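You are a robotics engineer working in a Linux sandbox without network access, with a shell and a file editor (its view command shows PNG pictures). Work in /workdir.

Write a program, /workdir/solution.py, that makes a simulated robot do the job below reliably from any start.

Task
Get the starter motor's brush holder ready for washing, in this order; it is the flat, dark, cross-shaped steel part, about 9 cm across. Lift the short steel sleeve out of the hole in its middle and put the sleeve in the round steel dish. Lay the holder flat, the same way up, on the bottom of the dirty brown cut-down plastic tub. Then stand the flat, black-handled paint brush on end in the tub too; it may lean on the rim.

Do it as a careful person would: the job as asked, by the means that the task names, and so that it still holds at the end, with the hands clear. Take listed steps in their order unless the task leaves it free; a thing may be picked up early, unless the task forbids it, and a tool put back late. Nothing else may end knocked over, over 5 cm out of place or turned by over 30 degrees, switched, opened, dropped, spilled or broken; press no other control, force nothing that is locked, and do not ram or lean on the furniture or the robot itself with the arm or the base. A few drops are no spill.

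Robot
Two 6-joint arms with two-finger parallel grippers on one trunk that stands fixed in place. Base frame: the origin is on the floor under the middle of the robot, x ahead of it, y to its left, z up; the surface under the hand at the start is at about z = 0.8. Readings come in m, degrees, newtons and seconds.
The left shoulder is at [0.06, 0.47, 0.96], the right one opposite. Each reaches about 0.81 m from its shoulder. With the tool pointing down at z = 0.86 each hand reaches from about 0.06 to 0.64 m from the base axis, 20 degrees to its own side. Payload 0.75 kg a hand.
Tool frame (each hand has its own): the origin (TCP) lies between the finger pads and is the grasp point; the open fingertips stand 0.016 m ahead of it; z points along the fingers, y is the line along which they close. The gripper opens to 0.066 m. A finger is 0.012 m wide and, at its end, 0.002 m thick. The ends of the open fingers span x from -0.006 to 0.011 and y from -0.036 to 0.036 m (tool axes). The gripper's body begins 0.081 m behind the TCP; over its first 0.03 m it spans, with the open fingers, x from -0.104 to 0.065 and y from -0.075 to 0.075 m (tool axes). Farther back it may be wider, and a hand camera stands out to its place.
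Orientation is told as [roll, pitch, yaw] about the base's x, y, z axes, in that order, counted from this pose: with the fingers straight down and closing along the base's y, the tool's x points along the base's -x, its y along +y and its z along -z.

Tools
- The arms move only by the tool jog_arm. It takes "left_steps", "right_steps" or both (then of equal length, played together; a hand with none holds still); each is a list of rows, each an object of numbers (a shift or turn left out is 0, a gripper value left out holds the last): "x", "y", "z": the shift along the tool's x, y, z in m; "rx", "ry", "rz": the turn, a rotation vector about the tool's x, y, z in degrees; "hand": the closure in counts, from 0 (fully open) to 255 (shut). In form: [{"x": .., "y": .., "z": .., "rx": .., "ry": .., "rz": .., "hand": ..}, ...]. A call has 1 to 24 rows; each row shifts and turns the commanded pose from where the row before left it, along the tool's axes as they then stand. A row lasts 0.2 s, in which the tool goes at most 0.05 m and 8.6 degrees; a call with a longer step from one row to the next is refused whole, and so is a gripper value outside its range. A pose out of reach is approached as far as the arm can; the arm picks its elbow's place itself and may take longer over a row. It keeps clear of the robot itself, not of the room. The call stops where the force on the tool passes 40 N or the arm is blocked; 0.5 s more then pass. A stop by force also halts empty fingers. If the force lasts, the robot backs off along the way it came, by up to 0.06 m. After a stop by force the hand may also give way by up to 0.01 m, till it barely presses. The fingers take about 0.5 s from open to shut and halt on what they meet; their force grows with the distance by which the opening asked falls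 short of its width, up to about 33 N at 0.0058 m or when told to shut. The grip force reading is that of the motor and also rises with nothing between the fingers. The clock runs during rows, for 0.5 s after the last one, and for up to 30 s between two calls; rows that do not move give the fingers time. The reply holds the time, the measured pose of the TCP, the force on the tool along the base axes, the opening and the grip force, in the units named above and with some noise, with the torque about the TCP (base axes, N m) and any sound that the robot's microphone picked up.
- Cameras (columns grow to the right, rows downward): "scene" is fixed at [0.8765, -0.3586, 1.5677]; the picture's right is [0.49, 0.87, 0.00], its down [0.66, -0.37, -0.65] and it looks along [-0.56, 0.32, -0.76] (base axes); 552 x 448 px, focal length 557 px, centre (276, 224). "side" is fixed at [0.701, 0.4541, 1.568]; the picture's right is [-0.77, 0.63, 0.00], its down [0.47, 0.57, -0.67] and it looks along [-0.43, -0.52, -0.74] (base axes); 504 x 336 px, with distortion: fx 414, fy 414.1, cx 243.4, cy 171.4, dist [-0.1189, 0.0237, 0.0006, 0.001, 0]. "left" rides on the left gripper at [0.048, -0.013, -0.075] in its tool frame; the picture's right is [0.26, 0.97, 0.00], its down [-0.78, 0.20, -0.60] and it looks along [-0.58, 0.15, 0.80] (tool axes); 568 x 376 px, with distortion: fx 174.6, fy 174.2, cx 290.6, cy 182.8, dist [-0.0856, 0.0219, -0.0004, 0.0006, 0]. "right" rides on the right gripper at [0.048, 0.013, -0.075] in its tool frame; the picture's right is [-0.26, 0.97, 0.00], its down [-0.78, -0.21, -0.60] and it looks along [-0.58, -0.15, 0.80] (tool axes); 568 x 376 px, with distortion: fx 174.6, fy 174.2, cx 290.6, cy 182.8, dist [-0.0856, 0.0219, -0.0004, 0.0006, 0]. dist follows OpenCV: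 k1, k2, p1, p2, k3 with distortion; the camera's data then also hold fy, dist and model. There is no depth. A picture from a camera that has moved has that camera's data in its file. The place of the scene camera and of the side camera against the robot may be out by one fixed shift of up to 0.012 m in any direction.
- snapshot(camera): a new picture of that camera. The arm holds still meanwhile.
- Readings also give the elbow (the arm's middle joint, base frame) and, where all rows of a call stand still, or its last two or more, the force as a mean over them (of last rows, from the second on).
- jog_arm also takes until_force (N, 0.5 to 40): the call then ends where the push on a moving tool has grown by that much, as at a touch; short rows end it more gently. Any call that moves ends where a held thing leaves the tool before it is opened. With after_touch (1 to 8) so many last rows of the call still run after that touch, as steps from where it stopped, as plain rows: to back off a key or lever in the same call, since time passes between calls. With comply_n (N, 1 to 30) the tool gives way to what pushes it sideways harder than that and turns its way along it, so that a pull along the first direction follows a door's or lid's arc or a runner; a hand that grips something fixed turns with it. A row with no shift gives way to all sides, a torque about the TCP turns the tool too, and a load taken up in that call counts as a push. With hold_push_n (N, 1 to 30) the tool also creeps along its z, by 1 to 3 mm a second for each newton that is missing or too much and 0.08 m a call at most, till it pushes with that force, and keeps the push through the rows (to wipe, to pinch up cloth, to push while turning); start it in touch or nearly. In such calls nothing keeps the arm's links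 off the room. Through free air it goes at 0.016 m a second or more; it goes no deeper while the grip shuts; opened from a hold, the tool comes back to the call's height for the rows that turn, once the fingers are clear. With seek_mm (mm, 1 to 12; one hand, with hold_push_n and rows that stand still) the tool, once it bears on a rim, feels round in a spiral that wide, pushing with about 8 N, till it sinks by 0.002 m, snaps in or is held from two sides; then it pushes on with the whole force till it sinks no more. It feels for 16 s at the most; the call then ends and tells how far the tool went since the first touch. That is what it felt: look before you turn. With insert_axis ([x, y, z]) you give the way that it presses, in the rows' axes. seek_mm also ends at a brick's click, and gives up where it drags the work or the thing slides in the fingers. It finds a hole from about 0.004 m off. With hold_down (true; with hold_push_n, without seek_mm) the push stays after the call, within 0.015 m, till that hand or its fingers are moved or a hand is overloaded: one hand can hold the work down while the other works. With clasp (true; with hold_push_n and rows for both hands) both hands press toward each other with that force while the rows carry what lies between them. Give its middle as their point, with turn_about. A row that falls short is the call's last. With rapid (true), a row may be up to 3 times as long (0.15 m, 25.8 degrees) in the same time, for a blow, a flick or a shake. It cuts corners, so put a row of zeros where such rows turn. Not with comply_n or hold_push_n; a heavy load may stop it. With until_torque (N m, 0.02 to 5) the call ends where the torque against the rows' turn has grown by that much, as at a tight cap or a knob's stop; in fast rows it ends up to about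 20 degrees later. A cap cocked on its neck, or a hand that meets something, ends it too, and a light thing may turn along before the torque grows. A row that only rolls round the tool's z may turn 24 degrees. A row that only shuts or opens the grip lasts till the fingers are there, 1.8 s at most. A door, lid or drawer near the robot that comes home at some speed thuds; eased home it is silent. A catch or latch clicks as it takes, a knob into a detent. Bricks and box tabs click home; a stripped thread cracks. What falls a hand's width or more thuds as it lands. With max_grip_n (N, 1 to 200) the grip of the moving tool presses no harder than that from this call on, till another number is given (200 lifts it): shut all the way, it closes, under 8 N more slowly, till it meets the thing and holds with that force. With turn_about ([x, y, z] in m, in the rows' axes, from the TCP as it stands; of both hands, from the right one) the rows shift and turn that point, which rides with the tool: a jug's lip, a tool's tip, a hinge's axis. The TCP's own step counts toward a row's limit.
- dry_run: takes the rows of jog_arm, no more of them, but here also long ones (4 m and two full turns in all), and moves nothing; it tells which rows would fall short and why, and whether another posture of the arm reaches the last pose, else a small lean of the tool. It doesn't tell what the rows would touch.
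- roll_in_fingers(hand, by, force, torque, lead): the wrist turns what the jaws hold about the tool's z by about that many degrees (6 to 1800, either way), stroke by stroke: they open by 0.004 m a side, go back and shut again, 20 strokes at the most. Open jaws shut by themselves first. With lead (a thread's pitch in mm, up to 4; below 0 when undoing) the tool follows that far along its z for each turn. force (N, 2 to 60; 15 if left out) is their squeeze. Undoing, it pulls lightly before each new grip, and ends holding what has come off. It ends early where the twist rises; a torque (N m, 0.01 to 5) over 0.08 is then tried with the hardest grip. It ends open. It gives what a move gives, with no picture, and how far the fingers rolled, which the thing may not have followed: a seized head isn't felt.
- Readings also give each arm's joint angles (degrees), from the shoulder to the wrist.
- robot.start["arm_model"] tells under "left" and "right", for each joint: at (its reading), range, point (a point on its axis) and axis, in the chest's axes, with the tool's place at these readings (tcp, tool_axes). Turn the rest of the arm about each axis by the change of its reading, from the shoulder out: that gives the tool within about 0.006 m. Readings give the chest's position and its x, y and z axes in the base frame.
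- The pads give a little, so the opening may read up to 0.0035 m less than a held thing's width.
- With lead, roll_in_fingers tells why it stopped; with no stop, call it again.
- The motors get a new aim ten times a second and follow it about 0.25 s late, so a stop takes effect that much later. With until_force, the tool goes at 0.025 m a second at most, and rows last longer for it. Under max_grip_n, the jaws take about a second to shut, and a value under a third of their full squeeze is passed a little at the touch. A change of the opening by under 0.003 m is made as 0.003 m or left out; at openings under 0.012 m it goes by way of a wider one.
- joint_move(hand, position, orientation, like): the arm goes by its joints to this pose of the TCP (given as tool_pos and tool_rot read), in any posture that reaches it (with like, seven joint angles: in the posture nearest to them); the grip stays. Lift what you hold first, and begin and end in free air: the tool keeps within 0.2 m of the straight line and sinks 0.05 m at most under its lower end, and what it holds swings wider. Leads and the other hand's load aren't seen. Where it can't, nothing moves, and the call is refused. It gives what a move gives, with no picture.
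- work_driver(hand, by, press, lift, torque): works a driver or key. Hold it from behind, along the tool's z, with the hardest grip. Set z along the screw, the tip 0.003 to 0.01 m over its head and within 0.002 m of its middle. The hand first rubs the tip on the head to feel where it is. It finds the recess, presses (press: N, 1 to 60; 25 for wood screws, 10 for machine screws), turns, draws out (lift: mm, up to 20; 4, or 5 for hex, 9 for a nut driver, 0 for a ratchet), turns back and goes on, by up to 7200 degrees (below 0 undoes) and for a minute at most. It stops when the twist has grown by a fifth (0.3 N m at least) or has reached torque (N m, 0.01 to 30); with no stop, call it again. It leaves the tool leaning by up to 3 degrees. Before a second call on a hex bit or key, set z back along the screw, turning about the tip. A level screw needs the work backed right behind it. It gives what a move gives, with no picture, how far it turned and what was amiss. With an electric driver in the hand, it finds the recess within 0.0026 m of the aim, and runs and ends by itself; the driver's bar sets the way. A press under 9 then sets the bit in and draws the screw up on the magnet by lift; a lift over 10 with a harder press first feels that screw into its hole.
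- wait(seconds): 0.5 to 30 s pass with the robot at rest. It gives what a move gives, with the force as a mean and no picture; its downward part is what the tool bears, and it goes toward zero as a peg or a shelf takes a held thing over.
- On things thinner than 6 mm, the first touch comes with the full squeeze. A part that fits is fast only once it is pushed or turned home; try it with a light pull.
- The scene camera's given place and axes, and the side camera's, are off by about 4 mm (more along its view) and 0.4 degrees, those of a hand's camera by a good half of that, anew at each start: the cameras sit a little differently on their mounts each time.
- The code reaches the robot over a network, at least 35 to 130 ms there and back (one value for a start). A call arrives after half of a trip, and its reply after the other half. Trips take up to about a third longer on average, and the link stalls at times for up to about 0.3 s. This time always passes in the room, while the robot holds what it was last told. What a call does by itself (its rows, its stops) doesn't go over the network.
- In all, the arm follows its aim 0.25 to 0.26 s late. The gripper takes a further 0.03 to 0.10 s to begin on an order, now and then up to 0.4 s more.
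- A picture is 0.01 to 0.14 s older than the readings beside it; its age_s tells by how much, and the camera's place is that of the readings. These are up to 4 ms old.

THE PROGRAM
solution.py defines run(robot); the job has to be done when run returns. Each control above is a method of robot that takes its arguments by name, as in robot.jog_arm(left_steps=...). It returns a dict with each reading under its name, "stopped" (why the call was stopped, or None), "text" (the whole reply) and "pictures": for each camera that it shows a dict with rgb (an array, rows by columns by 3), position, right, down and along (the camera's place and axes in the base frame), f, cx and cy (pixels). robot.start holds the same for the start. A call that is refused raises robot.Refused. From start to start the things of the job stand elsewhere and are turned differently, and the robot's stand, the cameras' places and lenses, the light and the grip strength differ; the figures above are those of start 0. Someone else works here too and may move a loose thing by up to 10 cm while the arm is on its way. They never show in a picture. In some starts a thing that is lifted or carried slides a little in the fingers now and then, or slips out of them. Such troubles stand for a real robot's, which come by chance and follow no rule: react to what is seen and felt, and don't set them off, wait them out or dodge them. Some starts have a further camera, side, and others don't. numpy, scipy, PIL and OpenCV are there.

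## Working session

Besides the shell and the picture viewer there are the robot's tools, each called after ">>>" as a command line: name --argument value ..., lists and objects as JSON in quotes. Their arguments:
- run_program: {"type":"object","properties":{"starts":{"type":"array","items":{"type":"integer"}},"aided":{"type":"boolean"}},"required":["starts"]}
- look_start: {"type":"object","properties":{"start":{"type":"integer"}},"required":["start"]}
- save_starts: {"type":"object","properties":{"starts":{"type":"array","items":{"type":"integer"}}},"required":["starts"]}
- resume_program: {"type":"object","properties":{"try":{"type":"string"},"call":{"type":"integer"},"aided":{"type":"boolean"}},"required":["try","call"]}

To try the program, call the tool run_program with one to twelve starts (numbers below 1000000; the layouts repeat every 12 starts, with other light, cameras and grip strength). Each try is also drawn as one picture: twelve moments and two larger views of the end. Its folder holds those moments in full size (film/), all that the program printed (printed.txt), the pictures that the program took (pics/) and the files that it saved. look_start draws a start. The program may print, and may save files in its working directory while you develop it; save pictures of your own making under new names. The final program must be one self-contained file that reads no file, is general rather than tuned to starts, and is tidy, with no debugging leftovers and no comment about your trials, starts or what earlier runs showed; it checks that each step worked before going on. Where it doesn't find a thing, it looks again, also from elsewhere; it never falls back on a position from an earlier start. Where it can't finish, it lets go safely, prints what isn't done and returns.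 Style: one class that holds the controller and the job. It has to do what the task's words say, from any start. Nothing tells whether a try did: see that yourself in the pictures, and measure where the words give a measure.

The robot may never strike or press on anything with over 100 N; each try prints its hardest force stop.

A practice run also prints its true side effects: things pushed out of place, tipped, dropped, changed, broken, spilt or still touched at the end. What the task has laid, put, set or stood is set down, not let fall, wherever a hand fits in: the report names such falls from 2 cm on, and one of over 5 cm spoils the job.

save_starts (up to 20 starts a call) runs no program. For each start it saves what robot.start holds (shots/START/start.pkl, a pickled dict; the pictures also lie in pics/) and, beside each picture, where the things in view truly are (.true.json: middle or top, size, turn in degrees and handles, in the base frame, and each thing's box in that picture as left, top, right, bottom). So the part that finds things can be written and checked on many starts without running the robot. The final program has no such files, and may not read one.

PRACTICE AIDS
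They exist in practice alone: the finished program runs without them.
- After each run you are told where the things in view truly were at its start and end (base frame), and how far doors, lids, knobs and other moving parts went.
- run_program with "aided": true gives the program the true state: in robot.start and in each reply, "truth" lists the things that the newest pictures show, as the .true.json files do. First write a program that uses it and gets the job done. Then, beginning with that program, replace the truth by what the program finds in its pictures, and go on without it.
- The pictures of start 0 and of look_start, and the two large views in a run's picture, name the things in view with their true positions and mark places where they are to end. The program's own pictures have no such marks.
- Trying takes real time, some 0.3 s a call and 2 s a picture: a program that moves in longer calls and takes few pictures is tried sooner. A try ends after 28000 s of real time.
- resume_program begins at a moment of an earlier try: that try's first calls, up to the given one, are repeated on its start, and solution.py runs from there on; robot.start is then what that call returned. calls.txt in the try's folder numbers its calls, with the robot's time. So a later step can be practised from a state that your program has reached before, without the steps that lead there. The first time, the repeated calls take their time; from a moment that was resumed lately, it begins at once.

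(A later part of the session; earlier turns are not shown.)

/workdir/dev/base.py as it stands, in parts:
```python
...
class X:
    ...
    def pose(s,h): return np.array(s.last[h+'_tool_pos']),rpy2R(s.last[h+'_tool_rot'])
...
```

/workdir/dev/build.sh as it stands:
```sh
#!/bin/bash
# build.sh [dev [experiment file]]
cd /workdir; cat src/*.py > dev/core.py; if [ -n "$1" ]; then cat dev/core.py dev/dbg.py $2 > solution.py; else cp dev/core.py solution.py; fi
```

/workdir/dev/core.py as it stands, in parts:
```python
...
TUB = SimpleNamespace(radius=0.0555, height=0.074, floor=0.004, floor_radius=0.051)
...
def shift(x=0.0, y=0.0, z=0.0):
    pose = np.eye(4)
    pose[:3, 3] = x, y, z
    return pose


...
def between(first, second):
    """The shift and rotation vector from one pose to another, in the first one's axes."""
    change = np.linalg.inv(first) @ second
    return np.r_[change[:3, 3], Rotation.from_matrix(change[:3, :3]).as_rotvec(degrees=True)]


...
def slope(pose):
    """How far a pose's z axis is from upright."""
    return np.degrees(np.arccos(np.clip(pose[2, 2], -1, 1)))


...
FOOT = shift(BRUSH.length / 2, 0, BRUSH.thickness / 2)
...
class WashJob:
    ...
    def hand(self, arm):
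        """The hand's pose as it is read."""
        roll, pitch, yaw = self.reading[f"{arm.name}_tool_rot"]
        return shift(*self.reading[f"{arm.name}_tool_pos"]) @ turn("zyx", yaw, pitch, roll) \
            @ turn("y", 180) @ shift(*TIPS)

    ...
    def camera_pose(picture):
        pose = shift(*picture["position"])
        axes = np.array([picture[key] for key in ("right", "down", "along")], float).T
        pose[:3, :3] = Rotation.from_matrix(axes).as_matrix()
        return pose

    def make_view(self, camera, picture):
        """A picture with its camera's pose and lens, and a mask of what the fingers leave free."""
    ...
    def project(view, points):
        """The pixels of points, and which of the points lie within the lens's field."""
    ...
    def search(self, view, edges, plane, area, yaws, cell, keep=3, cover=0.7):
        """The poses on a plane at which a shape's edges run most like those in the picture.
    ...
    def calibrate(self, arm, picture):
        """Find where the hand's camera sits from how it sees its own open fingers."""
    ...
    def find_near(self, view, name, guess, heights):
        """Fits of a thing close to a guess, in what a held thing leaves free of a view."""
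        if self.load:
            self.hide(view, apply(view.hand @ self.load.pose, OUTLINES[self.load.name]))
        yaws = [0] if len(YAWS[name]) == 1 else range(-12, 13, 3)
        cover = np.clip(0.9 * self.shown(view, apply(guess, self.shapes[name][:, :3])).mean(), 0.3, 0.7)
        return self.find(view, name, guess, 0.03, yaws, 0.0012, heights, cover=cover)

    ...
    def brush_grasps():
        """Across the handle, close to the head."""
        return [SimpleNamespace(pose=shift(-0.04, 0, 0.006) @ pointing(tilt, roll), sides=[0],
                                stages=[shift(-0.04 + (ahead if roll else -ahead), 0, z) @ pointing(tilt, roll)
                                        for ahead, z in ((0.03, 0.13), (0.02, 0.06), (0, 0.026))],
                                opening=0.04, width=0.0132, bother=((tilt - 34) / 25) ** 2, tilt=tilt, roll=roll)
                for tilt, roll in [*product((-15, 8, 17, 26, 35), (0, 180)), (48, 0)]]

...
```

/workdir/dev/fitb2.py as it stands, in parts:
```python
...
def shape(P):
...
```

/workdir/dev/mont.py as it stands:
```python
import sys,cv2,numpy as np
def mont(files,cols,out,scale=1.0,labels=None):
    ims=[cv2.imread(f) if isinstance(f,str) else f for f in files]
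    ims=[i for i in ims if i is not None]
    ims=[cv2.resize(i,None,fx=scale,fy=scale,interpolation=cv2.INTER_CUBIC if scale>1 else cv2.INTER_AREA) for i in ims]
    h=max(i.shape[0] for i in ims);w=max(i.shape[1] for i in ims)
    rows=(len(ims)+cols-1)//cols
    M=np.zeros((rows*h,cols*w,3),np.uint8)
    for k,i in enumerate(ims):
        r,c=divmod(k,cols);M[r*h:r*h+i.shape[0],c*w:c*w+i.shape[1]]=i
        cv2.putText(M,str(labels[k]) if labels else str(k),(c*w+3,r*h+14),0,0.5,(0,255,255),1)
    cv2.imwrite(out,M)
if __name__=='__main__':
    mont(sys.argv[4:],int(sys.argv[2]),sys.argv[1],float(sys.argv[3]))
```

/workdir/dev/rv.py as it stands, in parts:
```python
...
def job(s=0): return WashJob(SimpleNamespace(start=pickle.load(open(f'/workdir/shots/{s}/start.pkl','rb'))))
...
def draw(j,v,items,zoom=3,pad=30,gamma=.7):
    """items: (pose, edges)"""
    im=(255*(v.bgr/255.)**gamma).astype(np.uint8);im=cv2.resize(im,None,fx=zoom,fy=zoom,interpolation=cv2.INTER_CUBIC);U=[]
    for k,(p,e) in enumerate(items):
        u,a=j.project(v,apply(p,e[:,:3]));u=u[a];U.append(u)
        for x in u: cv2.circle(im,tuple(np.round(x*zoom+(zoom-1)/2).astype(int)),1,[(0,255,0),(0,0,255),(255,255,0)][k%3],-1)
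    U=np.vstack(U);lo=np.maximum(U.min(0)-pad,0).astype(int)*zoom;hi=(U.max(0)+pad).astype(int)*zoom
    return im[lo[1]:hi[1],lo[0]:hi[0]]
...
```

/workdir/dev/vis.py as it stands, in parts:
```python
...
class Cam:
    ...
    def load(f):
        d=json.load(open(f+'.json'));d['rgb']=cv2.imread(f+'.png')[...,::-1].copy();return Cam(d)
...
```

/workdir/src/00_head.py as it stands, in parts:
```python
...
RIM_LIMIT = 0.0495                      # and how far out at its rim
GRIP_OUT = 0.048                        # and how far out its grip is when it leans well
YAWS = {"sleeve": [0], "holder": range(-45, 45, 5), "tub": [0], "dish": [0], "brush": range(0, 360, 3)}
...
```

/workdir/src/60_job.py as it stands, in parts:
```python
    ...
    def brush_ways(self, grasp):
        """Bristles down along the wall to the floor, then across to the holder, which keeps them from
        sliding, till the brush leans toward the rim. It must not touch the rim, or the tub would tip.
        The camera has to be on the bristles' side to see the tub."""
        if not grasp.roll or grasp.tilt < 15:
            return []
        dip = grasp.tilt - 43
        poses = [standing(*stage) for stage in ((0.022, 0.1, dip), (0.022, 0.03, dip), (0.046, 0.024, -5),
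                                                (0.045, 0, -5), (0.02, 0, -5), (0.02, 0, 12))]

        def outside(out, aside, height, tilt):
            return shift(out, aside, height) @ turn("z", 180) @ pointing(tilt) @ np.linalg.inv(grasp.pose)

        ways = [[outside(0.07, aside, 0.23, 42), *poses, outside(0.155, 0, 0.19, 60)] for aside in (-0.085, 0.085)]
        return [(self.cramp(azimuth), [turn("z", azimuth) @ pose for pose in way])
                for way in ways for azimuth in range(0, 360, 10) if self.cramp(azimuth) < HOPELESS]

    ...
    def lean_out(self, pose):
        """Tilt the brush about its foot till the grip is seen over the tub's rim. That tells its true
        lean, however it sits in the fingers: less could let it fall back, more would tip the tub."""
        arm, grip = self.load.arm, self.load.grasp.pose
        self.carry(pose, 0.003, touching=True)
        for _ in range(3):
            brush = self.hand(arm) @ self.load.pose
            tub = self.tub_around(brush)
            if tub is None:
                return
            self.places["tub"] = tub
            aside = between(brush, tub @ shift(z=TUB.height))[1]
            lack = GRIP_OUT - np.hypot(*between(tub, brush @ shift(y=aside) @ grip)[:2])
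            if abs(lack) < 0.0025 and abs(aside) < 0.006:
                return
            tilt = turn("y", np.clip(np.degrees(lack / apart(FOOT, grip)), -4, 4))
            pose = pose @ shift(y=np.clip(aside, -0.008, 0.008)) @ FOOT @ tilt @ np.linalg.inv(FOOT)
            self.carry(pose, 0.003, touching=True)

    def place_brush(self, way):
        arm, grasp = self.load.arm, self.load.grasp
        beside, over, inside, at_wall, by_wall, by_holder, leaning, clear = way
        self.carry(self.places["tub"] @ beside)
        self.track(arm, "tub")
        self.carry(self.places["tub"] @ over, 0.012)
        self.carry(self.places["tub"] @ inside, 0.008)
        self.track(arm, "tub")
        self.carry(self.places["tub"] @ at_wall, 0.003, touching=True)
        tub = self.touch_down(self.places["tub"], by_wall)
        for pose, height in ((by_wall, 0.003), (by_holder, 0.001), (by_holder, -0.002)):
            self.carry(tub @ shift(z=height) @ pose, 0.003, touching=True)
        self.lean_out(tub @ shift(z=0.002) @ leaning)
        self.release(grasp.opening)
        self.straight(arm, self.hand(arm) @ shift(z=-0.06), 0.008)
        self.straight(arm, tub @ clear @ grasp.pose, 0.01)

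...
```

View /tmp/m140.png

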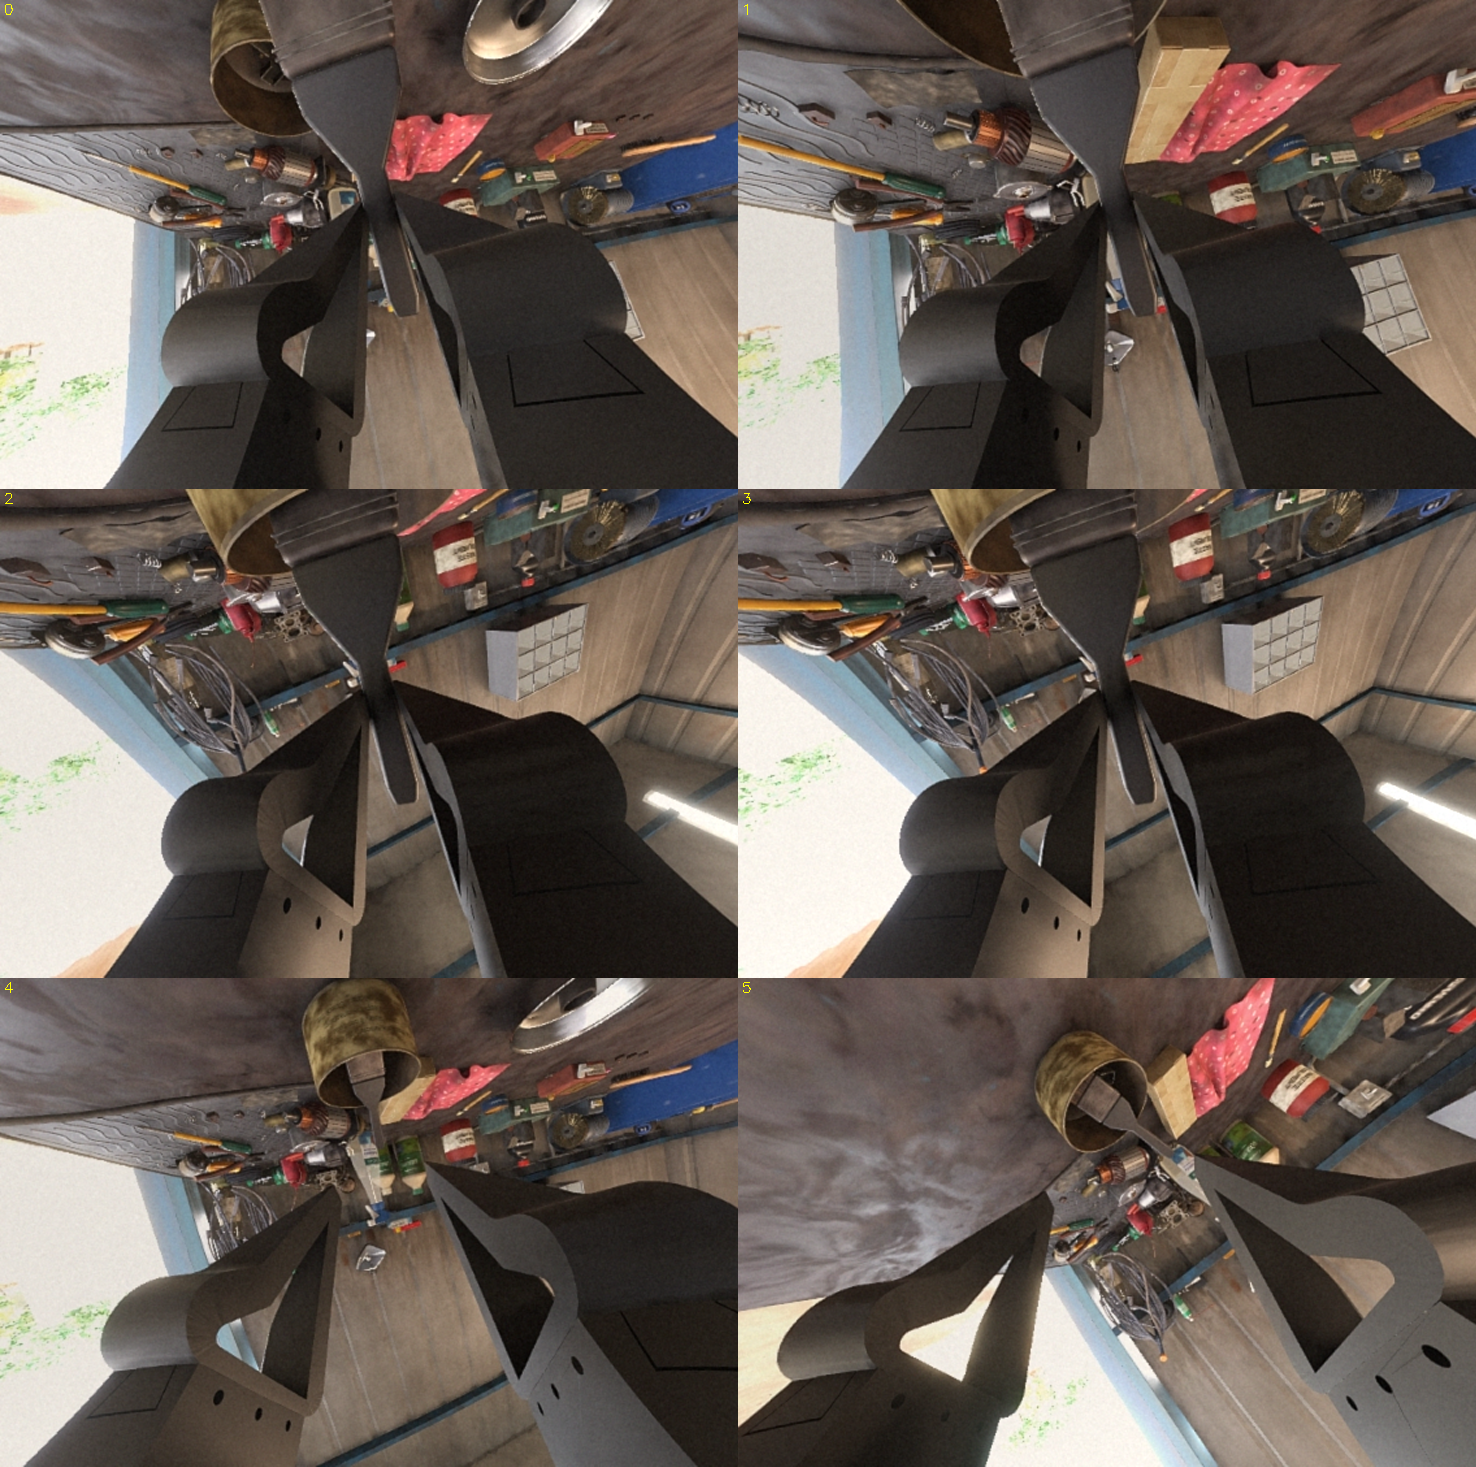

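>>> resume_program --try "031_start140" --call 73 --aided true

```text
start 140: the program ran to its end; ended at 145 s after 1 calls; force stops 0; side effects: wash brush is still touched; picture: runs/033_start140/film.png
truly, at the start (base frame, m): keeper sleeve middle [0.46, 0.0, 0.809], turned -90.0 degrees; dish top [0.525, 0.21, 0.814], turned -122.0 degrees; brush holder middle [0.46, 0.0, 0.806], turned -90.0 degrees; paint brush middle [0.469, -0.268, 0.806], turned -174.0 degrees; cut-down tub middle [0.584, -0.056, 0.837], turned -9.0 degrees; steel parts dish middle [0.525, 0.21, 0.821], turned -122.0 degrees
truly, at the end (base frame, m): keeper sleeve middle [0.526, 0.208, 0.823], turned -56.0 degrees; dish top [0.525, 0.21, 0.814], turned -122.0 degrees; brush holder middle [0.585, -0.037, 0.811], turned -128.0 degrees; paint brush middle [0.531, -0.066, 0.902], turned 35.0 degrees; cut-down tub middle [0.577, -0.048, 0.838], turned -1.0 degrees; scrap of emery cloth middle [0.712, -0.165, 0.806], its own corners [[0.696, -0.122, 0.805], [0.692, -0.207, 0.807], [0.729, -0.208, 0.806], [0.732, -0.124, 0.807]], 94% lying open; starter armature middle [0.791, -0.06, 0.834], turned -131.0 degrees; brush spring middle [0.745, -0.19, 0.809], turned 20.0 degrees; spring coil middle [0.75, -0.188, 0.809], slid to 0.0 (shut 0.0, open 0.005); spring coil middle [0.755, -0.186, 0.809], slid to 0.0 (shut 0.0, open 0.005); carbon brush middle [0.74, -0.222, 0.811], turned 10.0 degrees; solenoid plunger middle [0.772, -0.155, 0.813], turned -80.0 degrees; taped carton middle [0.755, 0.063, 0.818], turned -89.0 degrees; carbon brush middle [0.728, -0.258, 0.811], turned -80.0 degrees; centre plate middle [0.807, -0.041, 0.839], turned to 0.0 degrees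 (shut 0.0, open 360.0); steel parts dish middle [0.525, 0.21, 0.821], turned -122.0 degrees
truly, parts that move: centre plate turns from 0 (shut) to 360 (open) degrees: 0 at the start, 0 to 0 on the way, 0 at the end; shift fork turns from 0 (shut) to 22 (open) degrees: -0 at the start, -0 to -0 on the way, -0 at the end; drive pinion slides from 0 (shut) to 15 (open) mm: -0 at the start, -0 to -0 on the way, -0 at the end; spring coil slides from 0 (shut) to 5 (open) mm: 0 at the start, 0 to 0 on the way, 0 at the end
brush holder [0.585, -0.037, 0.811] -128.0 1 [0.804, 0.819]
paint brush [0.531, -0.066, 0.902] 35.0 100 [0.803, 1.001]
cut-down tub [0.577, -0.048, 0.838] -1.0 1 [0.799, 0.877]
{}
```

>>> save_starts --starts '[140]'

```text
shots/140: start.pkl, pics/000_scene.true.json, pics/000_right.true.json, pics/000_left.true.json, pics/000_side.true.json
```

```bash
cd /workdir && cat > dev/t_140.py <<'E'
import sys;sys.path.insert(0,'/workdir/dev')
from rv import *
j=job(140);st=j.robot.start
arm=j.arms['right'];j.calibrate(arm,st['pictures']['right'])
j.reading=dict(st);j.reading['right_width']=.0132
ims=[]
for tilt in (17,26,35):
  g=[g for g in j.brush_grasps() if g.tilt==tilt and g.roll][0]
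  j.load=SimpleNamespace(name='brush',arm=arm,grasp=g,pose=np.linalg.inv(g.pose))
  for n in ('092','094'):
    p=json.load(open(f'/workdir/runs/031_start140/pics/{n}_right.json'));bgr=cv2.imread(f'/workdir/runs/031_start140/pics/{n}_right.png');p['rgb']=bgr[...,::-1]
    v=j.make_view('right',p);v.bgr=bgr;brush=v.hand@j.load.pose
    guess=shift(.577,-.048,.8);guess=guess@shift(z=between(guess,brush@FOOT)[2]-TUB.floor)
    if abs(slope(brush)-102)>6: continue
    F=j.find_near(v,'tub',guess,(-.006,-.003,0,.003,.006))
    print(tilt,n,'lean',round(slope(brush)-90,1),'hand',v.hand[:3,3]*1e3)
    for f in F:
        a=between(brush,f.pose@shift(z=TUB.height))[1]
        print('   q%.2f'%f.quality,'grip',between(f.pose,v.hand)[:3]*1e3,'r %.1f'%(1e3*np.hypot(*between(f.pose,brush@shift(y=a)@g.pose)[:2])),'aside %.1f'%(1e3*a),'foot',between(f.pose,brush@FOOT)[:3]*1e3,'slope %.1f'%slope(f.pose))
    ims.append(draw(j,v,[(F[0].pose,j.shapes['tub'])],zoom=4))
mont(ims,1,'/tmp/m.png')
E
sleep 5; python dev/t_140.py
```

```text
17 092 lean 10.5 hand [538.8 -79.8 943.4]
   q1.49 grip [-43.1 -14.2 143.1] r 45.4 aside 2.6 foot [-20.7  -3.1   6.9] slope 0.5
   q1.44 grip [-43.1 -14.2 143.2] r 45.4 aside 2.6 foot [-20.8  -3.1   6.9] slope 0.5
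   q1.41 grip [-21.7 -16.6 136.1] r 26.0 aside -8.7 foot [ 4.1 -8.3  0.3] slope 2.3
   q1.29 grip [-34.3 -16.4 140.5] r 37.9 aside -2.1 foot [-10.   -3.8   4.8] slope 1.0
   q1.15 grip [  0.4 -25.2 135.5] r 10.0 aside -18.1 foot [21.1 -4.5  0.2] slope 3.7
17 094 lean 12.1 hand [535.  -83.7 943. ]
   q1.60 grip [-43.3 -18.1 142.8] r 47.0 aside -0.0 foot [-18.2  -4.2   7.3] slope 0.2
   q1.50 grip [-43.4 -18.1 142.8] r 47.0 aside -0.0 foot [-18.3  -4.2   7.3] slope 0.2
   q1.42 grip [-26.1 -19.6 137.5] r 31.2 aside -8.8 foot [ 1.8 -7.8  2.4] slope 1.3
   q1.41 grip [-25.9 -19.6 137.5] r 31.0 aside -8.9 foot [ 2.  -7.8  2.3] slope 1.2
   q0.91 grip [ -6.  -22.3 132.2] r 14.1 aside -14.2 foot [19.4 -1.6 -2.4] slope 3.0
```

```bash
cd /workdir && cat > dev/t_foot.py <<'E'
import sys,glob,re,ast,numpy as np
# after each slow carry: true foot radius, height, lean ; holder offset/angle
for d in sorted(sum([glob.glob(f'/workdir/runs/{r}_*') for r in sys.argv[1:]],[])):
    T={};out=[]
    try: L=open(d+'/log.txt').read().splitlines()
    except FileNotFoundError: continue
    def state(az):
        u=np.array([np.cos(az),np.sin(az)]);b=T['brush'];y=np.radians(b[1]);h=abs(np.cos(np.radians(b[2])))
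        top=-h*np.array([np.cos(y),np.sin(y)]);f=(b[0]-T['tub'][0])[:2]-.0985*top
        return u,f"f{1e3*f@u:.0f}z{1e3*(b[3][0]-.804):.0f}L{np.degrees(np.arcsin(top@u)):.0f}"+(f"t{T['tub'][2]:.0f}" if T['tub'][2] else '')
    az=None
    for l in L:
        m=re.search(r'TRUE (\w+) (\[.*?\]) yaw (\S+) tilt (\S+) z (\[.*\])',l)
        if m: T[m[1]]=(np.array(ast.literal_eval(m[2])),float(m[3]),float(m[4]),ast.literal_eval(m[5]))
        if 'ATTEMPT brush' in l: az=None
        m=re.search(r'NOTE foot r (\S+) z (\S+) az (\S+) lean (\S+)',l)
        if m and 'brush' in T:
            if az is None and 38<float(m[1])<55 and float(m[2])<32: az=np.radians(float(m[3]));out.append('//');continue
            if az is not None: out.append(state(az)[1])
        if 'grip 0.040' in l and az is not None:
            u,s=state(az);o=(T['holder'][0]-T['tub'][0])[:2]
            out.append(f"=> {s} holder {1e3*o@u:.0f} at {(T['holder'][1]-np.degrees(az))%90:.0f}");az=None
    print(d[-12:],' '.join(out))
E
python dev/t_foot.py 028 029 030 032
```

```text
028_start116 // f42z0L-6 f42z0L-7 f30z0L-7 f28z0L-7 f26z0L9 f26z-1L12 f26z-1L12 f25z0L15 f25z0L15 => f26z-1L13 holder -13 at 55
028_start117 // f43z0L-4 f41z-1L-4 f42z5L-5 f28z1L-5 f28z3L-5 f28z0L11 f26z0L12 f26z0L12 => f26z0L13 holder -14 at 58
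028_start119 // f37z0L-1 f41z0L-2 f31z5L-6 f30z3L-6 f33z0L8 f33z0L8 => f30z-1L10 holder -14 at 14
028_start121 // f42z1L-8 f42z-1L-8 f42z-1L-8 f42z4L-8 f30z2L-9 f28z0L-8 f36z-1L6 f32z-1L10t1 f29z-1L12t1 f29z-1L12t1 => f29z-1L12t1 holder -12 at 46
029_start124 // f39z0L-2 f42z6L-3 f22z6L-3 f25z2L-4 f25z0L11 => f22z0L17 holder -10 at 33
029_start125 // f41z1L-3 f41z1L-3 f36z6L-2 f25z6L-7 f25z-1L-8 f27z2L8 f26z3L11 => f19z-1L19 holder -15 at 39
029_start126 // f41z-1L-6 f42z6L-6 f28z7L-6 f29z-1L-6 f35z0L8t1 => f30z0L10 holder -12 at 52
029_start127 // f39z0L-4 f41z3L-5 f23z2L-6 f23z2L-6 f18z1L10 f20z1L13 => f21z-1L18 holder -12 at 33
029_start128 // f40z-1L-6 f41z1L-7 f29z2L-7 f29z0L-7 f30z0L9 => f30z0L9 holder -11 at 47
029_start129 // f35z-1L-2 f36z3L-3 f24z8L-2 f28z-1L-3 f29z0L12t2 => f25z0L14 holder -13 at 61
029_start130 // f34z-1L-2 f37z6L-3 f11z9L-3 f12z8L-4 f14z0L11 f14z1L14t1 f14z1L16t1 f13z1L18t3 => f18z-2L20 holder -15 at 32
029_start131 // f43z0L-6 f43z0L-6 f43z0L-7 f21z7L-6 f18z7L-6 f23z1L9 f23z2L5 f24z2L1 f23z2L0 => f22z0L15 holder -8 at 30
030_start130 // f37z-1L-9 f36z1L-9 f18z1L-9 f18z1L-9 f18z1L6 f17z0L10 f15z0L13 f17z-1L15 => f18z-2L21 holder -14 at 28
030_start131 // f43z-1L-8 f43z-1L-8 f41z-1L-8 f26z2L-9 f24z2L-8 f28z0L7 f27z-1L10 => f27z0L13 holder -8 at 31
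030_start132 // f38z0L-3 f40z1L-4 f28z4L-4 f27z0L-4 f27z0L12 f31z0L10 => f30z0L11 holder -11 at 47
030_start133 // f40z-1L-7 f40z-1L-7 f42z0L-8 f24z0L-8 f26z0L-8 f26z-1L8 f24z-1L12 f23z0L12 => f20z0L18 holder -13 at 42
030_start134 // f42z4L-7 f42z7L-7 f27z4L-7 f29z0L-7 f28z4L8 f29z3L10 => f28z-1L13 holder -11 at 31
030_start135 // f41z-1L-8 f41z-1L-8 f42z0L-9 f26z-1L-9 f26z-1L-9 f33z-1L5 f33z-1L8 => f33z-1L8 holder -11 at 39
030_start136 // f41z-1L-6 f44z2L-7 f27z1L-6 f27z1L-6 f27z0L9 f26z0L11 => f25z0L14 holder -9 at 35
030_start137 // f41z2L-3 f40z-1L-3 f38z-1L-3 f40z4L-4 f29z0L-8 f29z0L-8 f29z0L8 f31z0L9 => f29z-1L13 holder -13 at 38
032_start140 // f36z-1L-6 f39z-1L-7 f28z-1L-7 f29z-1L-7 f27z-1L9 f26z-1L11 => f29z-2L13 holder -14 at 58
032_start144 // f39z-1L-1 f42z1L-2 f25z0L-3 f25z0L-3 f24z0L13 f26z0L11 => f20z0L18 holder -13 at 41
```

```bash
cd /workdir && ls runs/031_start144/pics/*.png | sed 's/.*pics\///' | tr '\n' ' ' | cut -c1-700; cat > dev/t_144.py <<'E'
import sys;sys.path.insert(0,'/workdir/dev')
from rv import *
j=job(0);ims=[];L=[]
for f in sorted(glob.glob('/workdir/runs/031_start144/pics/*.png')):
    n=f.split('/')[-1]
    if int(n[:3])<40 or int(n[:3])>100: continue
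    p=json.load(open(f[:-3]+'json'));bgr=cv2.imread(f)
    v=SimpleNamespace(pose=j.camera_pose(p),focal=np.array([p['f'],p.get('fy',p['f'])]),centre=np.array([p['cx'],p['cy']]),lens=np.array(p.get('dist',[0]*5),float))
    u,a=j.project(v,np.array([[.427,-.062,.81]]));u=u[0];d=np.linalg.norm(v.pose[:3,3]-[.427,-.062,.81]);r=int(v.focal[0]*.07/d)
    if not a[0] or r<30 or not(r<u[0]<bgr.shape[1]-r and r*.5<u[1]<bgr.shape[0]-r): continue
    x,y=u.astype(int);c=bgr[max(y-r,0):y+r,x-r:x+r];c=(255*(c/255.)**.7).astype(np.uint8)
    ims.append(cv2.resize(c,None,fx=400/(2*r),fy=400/(2*r),interpolation=cv2.INTER_CUBIC));L.append(n)
mont(ims[:12],4,'/tmp/m.png',labels=L[:12])
E
python dev/t_144.py
```

```text
000_left.png 000_right.png 000_scene.png 000_side.png 004_left.png 007_left.png 009_left.png 018_left.png 020_left.png 027_left.png 032_right.png 034_right.png 037_right.png 047_right.png 049_right.png 053_scene.png 054_right.png 055_left.png 056_side.png 058_right.png 061_right.png 063_right.png 066_right.png 068_right.png 071_right.png 075_left.png 077_left.png 081_right.png 083_right.png 086_scene.png 087_right.png 088_left.png 089_side.png 091_right.png 094_right.png 096_right.png 098_right.png 101_right.png 103_right.png 107_left.png 109_left.png 113_right.png 115_right.png 117_scene.png 118_right.png 119_left.png 120_side.png 122_right.png 124_right.png 127_right.png 129_right.png 131_
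```

View /tmp/m.png

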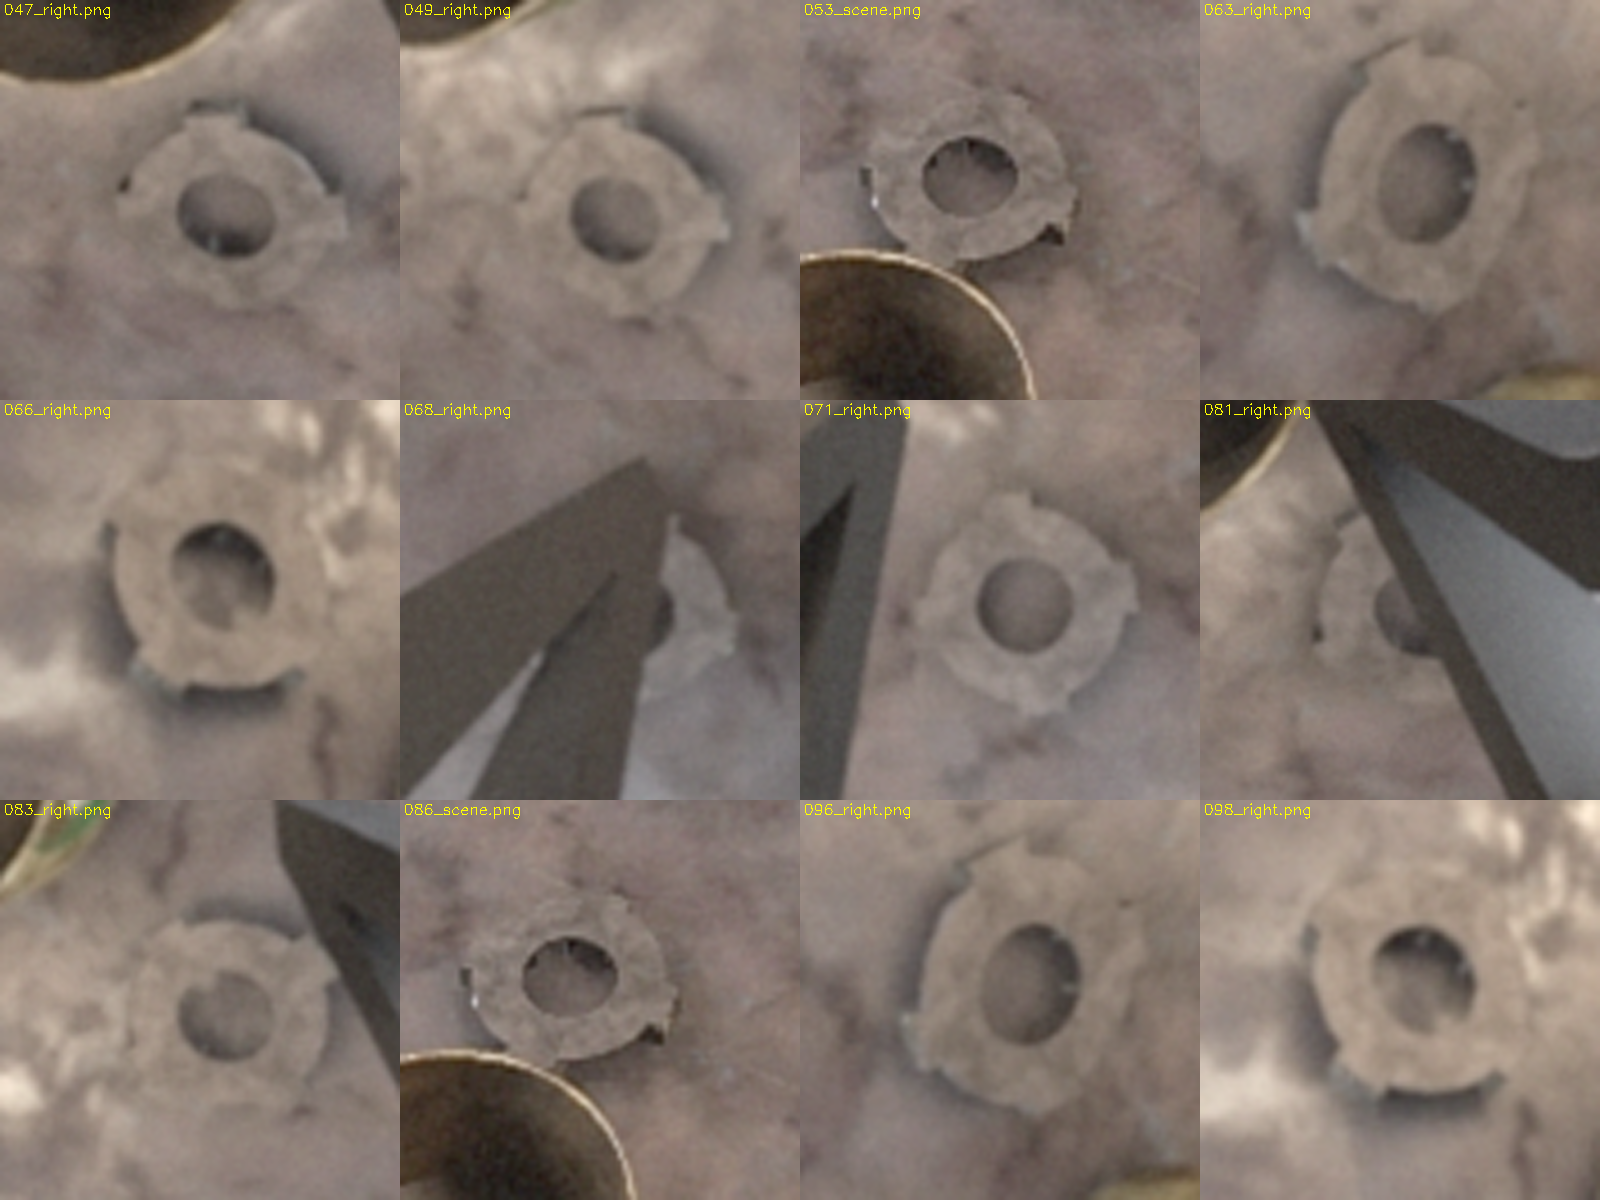

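```bash
cd /workdir && for f in $(grep -l "holder slipped" runs/*/log.txt); do echo "== $f"; grep -B14 -A1 "SETBACK.*left the tool" $f | grep -E "grip 0.000|straight|swing|SETBACK|TRUE holder" | cut -c1-62 | tail -7; done 2>/dev/null | cut -c1-100 | head -130
```

```text
== runs/015_start51/log.txt
== runs/015_start53/log.txt
         TRUE holder [0.38, -0.007, 0.807] yaw -87.0 tilt 0 z 
 40 grip 0.000 r t86 at [380.  28. 812.] err [0.2 1.1 1.1] [-0
         TRUE holder [0.375, -0.014, 0.826] yaw -86.0 tilt 1 z
 41 straight r t88 at [375.  21. 831.] err [-2.7 -2.7 -6.6] [ 
         TRUE holder [0.383, 0.021, 0.806] yaw -99.0 tilt 0 z 
 42 straight r t91 at [374.  21. 895.] err [-0.1 -0.2  0.6] [-
SETBACK the right arm was stopped: stopped in row 9 (right han
== runs/015_start55/log.txt
== runs/016_start62/log.txt
 28 straight r t60 at [388. -93. 826.] err [-1.5  0.9 -1.5] [ 
 30 straight r t63 at [393. -91. 807.] err [-1.2  2.5  2.7] [ 
         TRUE holder [0.363, -0.093, 0.806] yaw -89.0 tilt 0 z
 32 grip 0.000 r t67 at [393. -89. 807.] err [-0.4  1.7  0. ] 
         TRUE holder [0.361, -0.095, 0.806] yaw -89.0 tilt 0 z
 33 straight r t70 at [389. -93. 830.] err [-4.7 -0.2 -4.4] [ 
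SETBACK the right arm was stopped: stopped in row 9 (right han
== runs/016_start66/log.txt
         TRUE holder [0.301, -0.083, 0.829] yaw -98.0 tilt 1 z
 47 straight r t98 at [333. -96. 830.] err [-0.8 -3.4 -3.9] [-
         TRUE holder [0.301, -0.085, 0.844] yaw -97.0 tilt 1 z
 48 straight r t100 at [333. -97. 845.] err [ 0.3 -1.3 -2.1] [
         TRUE holder [0.415, -0.077, 0.806] yaw -65.0 tilt 0 z
 49 swing    r t102 at [436. -50. 900.] err [-61.4 -12.2  -8.1
SETBACK the right arm was stopped: stopped in row 7 (right han
== runs/016_start68/log.txt
 28 straight r t59 at [481.  -1. 821.] err [0.5 1.7 1.3] [0.3 
 30 straight r t62 at [486.   0. 803.] err [0.8 3.2 4.2] [0.8 
         TRUE holder [0.459, 0.007, 0.806] yaw -90.0 tilt 0 z 
 32 grip 0.000 r t66 at [486.   1. 803.] err [0.4 0.6 0.2] [0.
         TRUE holder [0.46, 0.003, 0.806] yaw -91.0 tilt 0 z [
 33 straight r t69 at [486.  -1. 830.] err [-0.1  0.9  1.1] [ 
SETBACK the right arm was stopped: stopped in row 9 (right han
== runs/016_start71/log.txt
 27 straight l t59 at [411. -21. 827.] err [ 0.3 -0.6  0.1] [ 
         TRUE holder [0.409, -0.002, 0.806] yaw -89.0 tilt 0 z
 29 straight l t62 at [413. -25. 808.] err [ 2.2 -0.3  4.3] [ 
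 31 grip 0.000 l t66 at [413. -26. 809.] err [ 0.2 -0.4  1.1] 
         TRUE holder [0.407, -0.006, 0.806] yaw -94.0 tilt 0 z
 32 straight l t69 at [412. -24. 833.] err [ 0.2  0.8 -0.9] [ 
SETBACK the left arm was stopped: stopped in row 9 (left hand)
== runs/017_start66/log.txt
         TRUE holder [0.295, -0.089, 0.806] yaw -94.0 tilt 0 z
 46 grip 0.000 r t97 at [ 328. -101.  808.] err [0.3 0.5 0.3] 
         TRUE holder [0.294, -0.09, 0.83] yaw -94.0 tilt 0 z [
 47 straight r t100 at [ 327. -102.  831.] err [ 0.6 -1.  -2.8
         TRUE holder [0.302, -0.092, 0.806] yaw -91.0 tilt 0 z
 48 straight r t102 at [ 327. -102.  847.] err [-0.1 -0.3  0.1
SETBACK the right arm was stopped: stopped in row 4 (right han
== runs/017_start71/log.txt
 29 straight l t61 at [413. -26. 808.] err [ 2.3 -0.8  4.4] [ 
 31 grip 0.000 l t66 at [415. -26. 809.] err [1.2 0.3 0.8] [0.
         TRUE holder [0.409, 0.0, 0.829] yaw -91.0 tilt 1 z [0
 32 straight l t68 at [413. -23. 831.] err [ 1.4  2.1 -2.7] [ 
         TRUE holder [0.41, -0.003, 0.806] yaw -91.0 tilt 0 z 
 33 straight l t70 at [413. -22. 868.] err [ 0.6  1.4 -8.8] [ 
SETBACK the left arm was stopped: stopped in row 6 (left hand)
== runs/019_start89/log.txt
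         TRUE holder [0.359, -0.095, 0.807] yaw -90.0 tilt 0 z
 32 grip 0.000 r t69 at [378. -89. 806.] err [ 0.8 -0.   0.4] 
         TRUE holder [0.357, -0.097, 0.829] yaw -91.0 tilt 1 z
 33 straight r t72 at [376. -92. 829.] err [-1.1  0.2 -2.8] [-
         TRUE holder [0.388, -0.105, 0.806] yaw -94.0 tilt 0 z
 34 straight r t74 at [376. -91. 873.] err [0.5 0.3 0.5] [-0. 
SETBACK the right arm was stopped: stopped in row 7 (right han
== runs/029_start126/log.txt
         TRUE holder [0.36, -0.05, 0.806] yaw -91.0 tilt 0 z [
 32 grip 0.000 r t67 at [393. -60. 807.] err [0.3 0.5 0.3] [ 0
         TRUE holder [0.36, -0.053, 0.83] yaw -91.0 tilt 1 z [
 33 straight r t70 at [392. -63. 830.] err [-0.2 -1.6 -2.3] [-
         TRUE holder [0.375, -0.053, 0.806] yaw -85.0 tilt 0 z
 34 straight r t72 at [392. -65. 870.] err [  0.1  -1.3 -23.9]
SETBACK the right arm was stopped: stopped in row 6 (right han
== runs/032_start140/log.txt
         TRUE holder [0.417, 0.08, 0.806] yaw -81.0 tilt 0 z [
 36 grip 0.000 r t67 at [415. 107. 819.] err [2.4 2.6 8.9] [-0
         TRUE holder [0.413, 0.077, 0.816] yaw -79.0 tilt 15 z
 37 straight r t69 at [411. 101. 835.] err [ 0.2 -2.2 -1.2] [ 
         TRUE holder [0.409, 0.079, 0.806] yaw -77.0 tilt 0 z 
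 38 straight r t71 at [411.  99. 860.] err [-0.2 -1.8  3.2] [-
SETBACK the right arm was stopped: stopped in row 5 (right han
```

```bash
cd /workdir && python - <<'E'
p='src/60_job.py';s=open(p).read()
s=s.replace("(0.02, 0, -5), (0.02, 0, 12))","(0.02, 0, -5), (0.012, 0, 10))")
s=s.replace("((by_wall, 0.003), (by_holder, 0.001), (by_holder, -0.002))","((by_wall, 0.004), (by_holder, 0.002), (by_holder, -0.002))")
s=s.replace("if abs(lack) < 0.0025 and abs(aside) < 0.006:","if abs(lack) < 0.002 and abs(aside) < 0.005:")
s=s.replace("""        for _ in range(3):
            brush = self.hand(arm) @ self.load.pose""","""        for _ in range(4):
            brush = self.hand(arm) @ self.load.pose""")
open(p,'w').write(s)
p='src/00_head.py';s=open(p).read()
s=s.replace("GRIP_OUT = 0.048 ","GRIP_OUT = 0.045 ")
open(p,'w').write(s)
E
dev/build.sh dev
```

```text
(no output)
```

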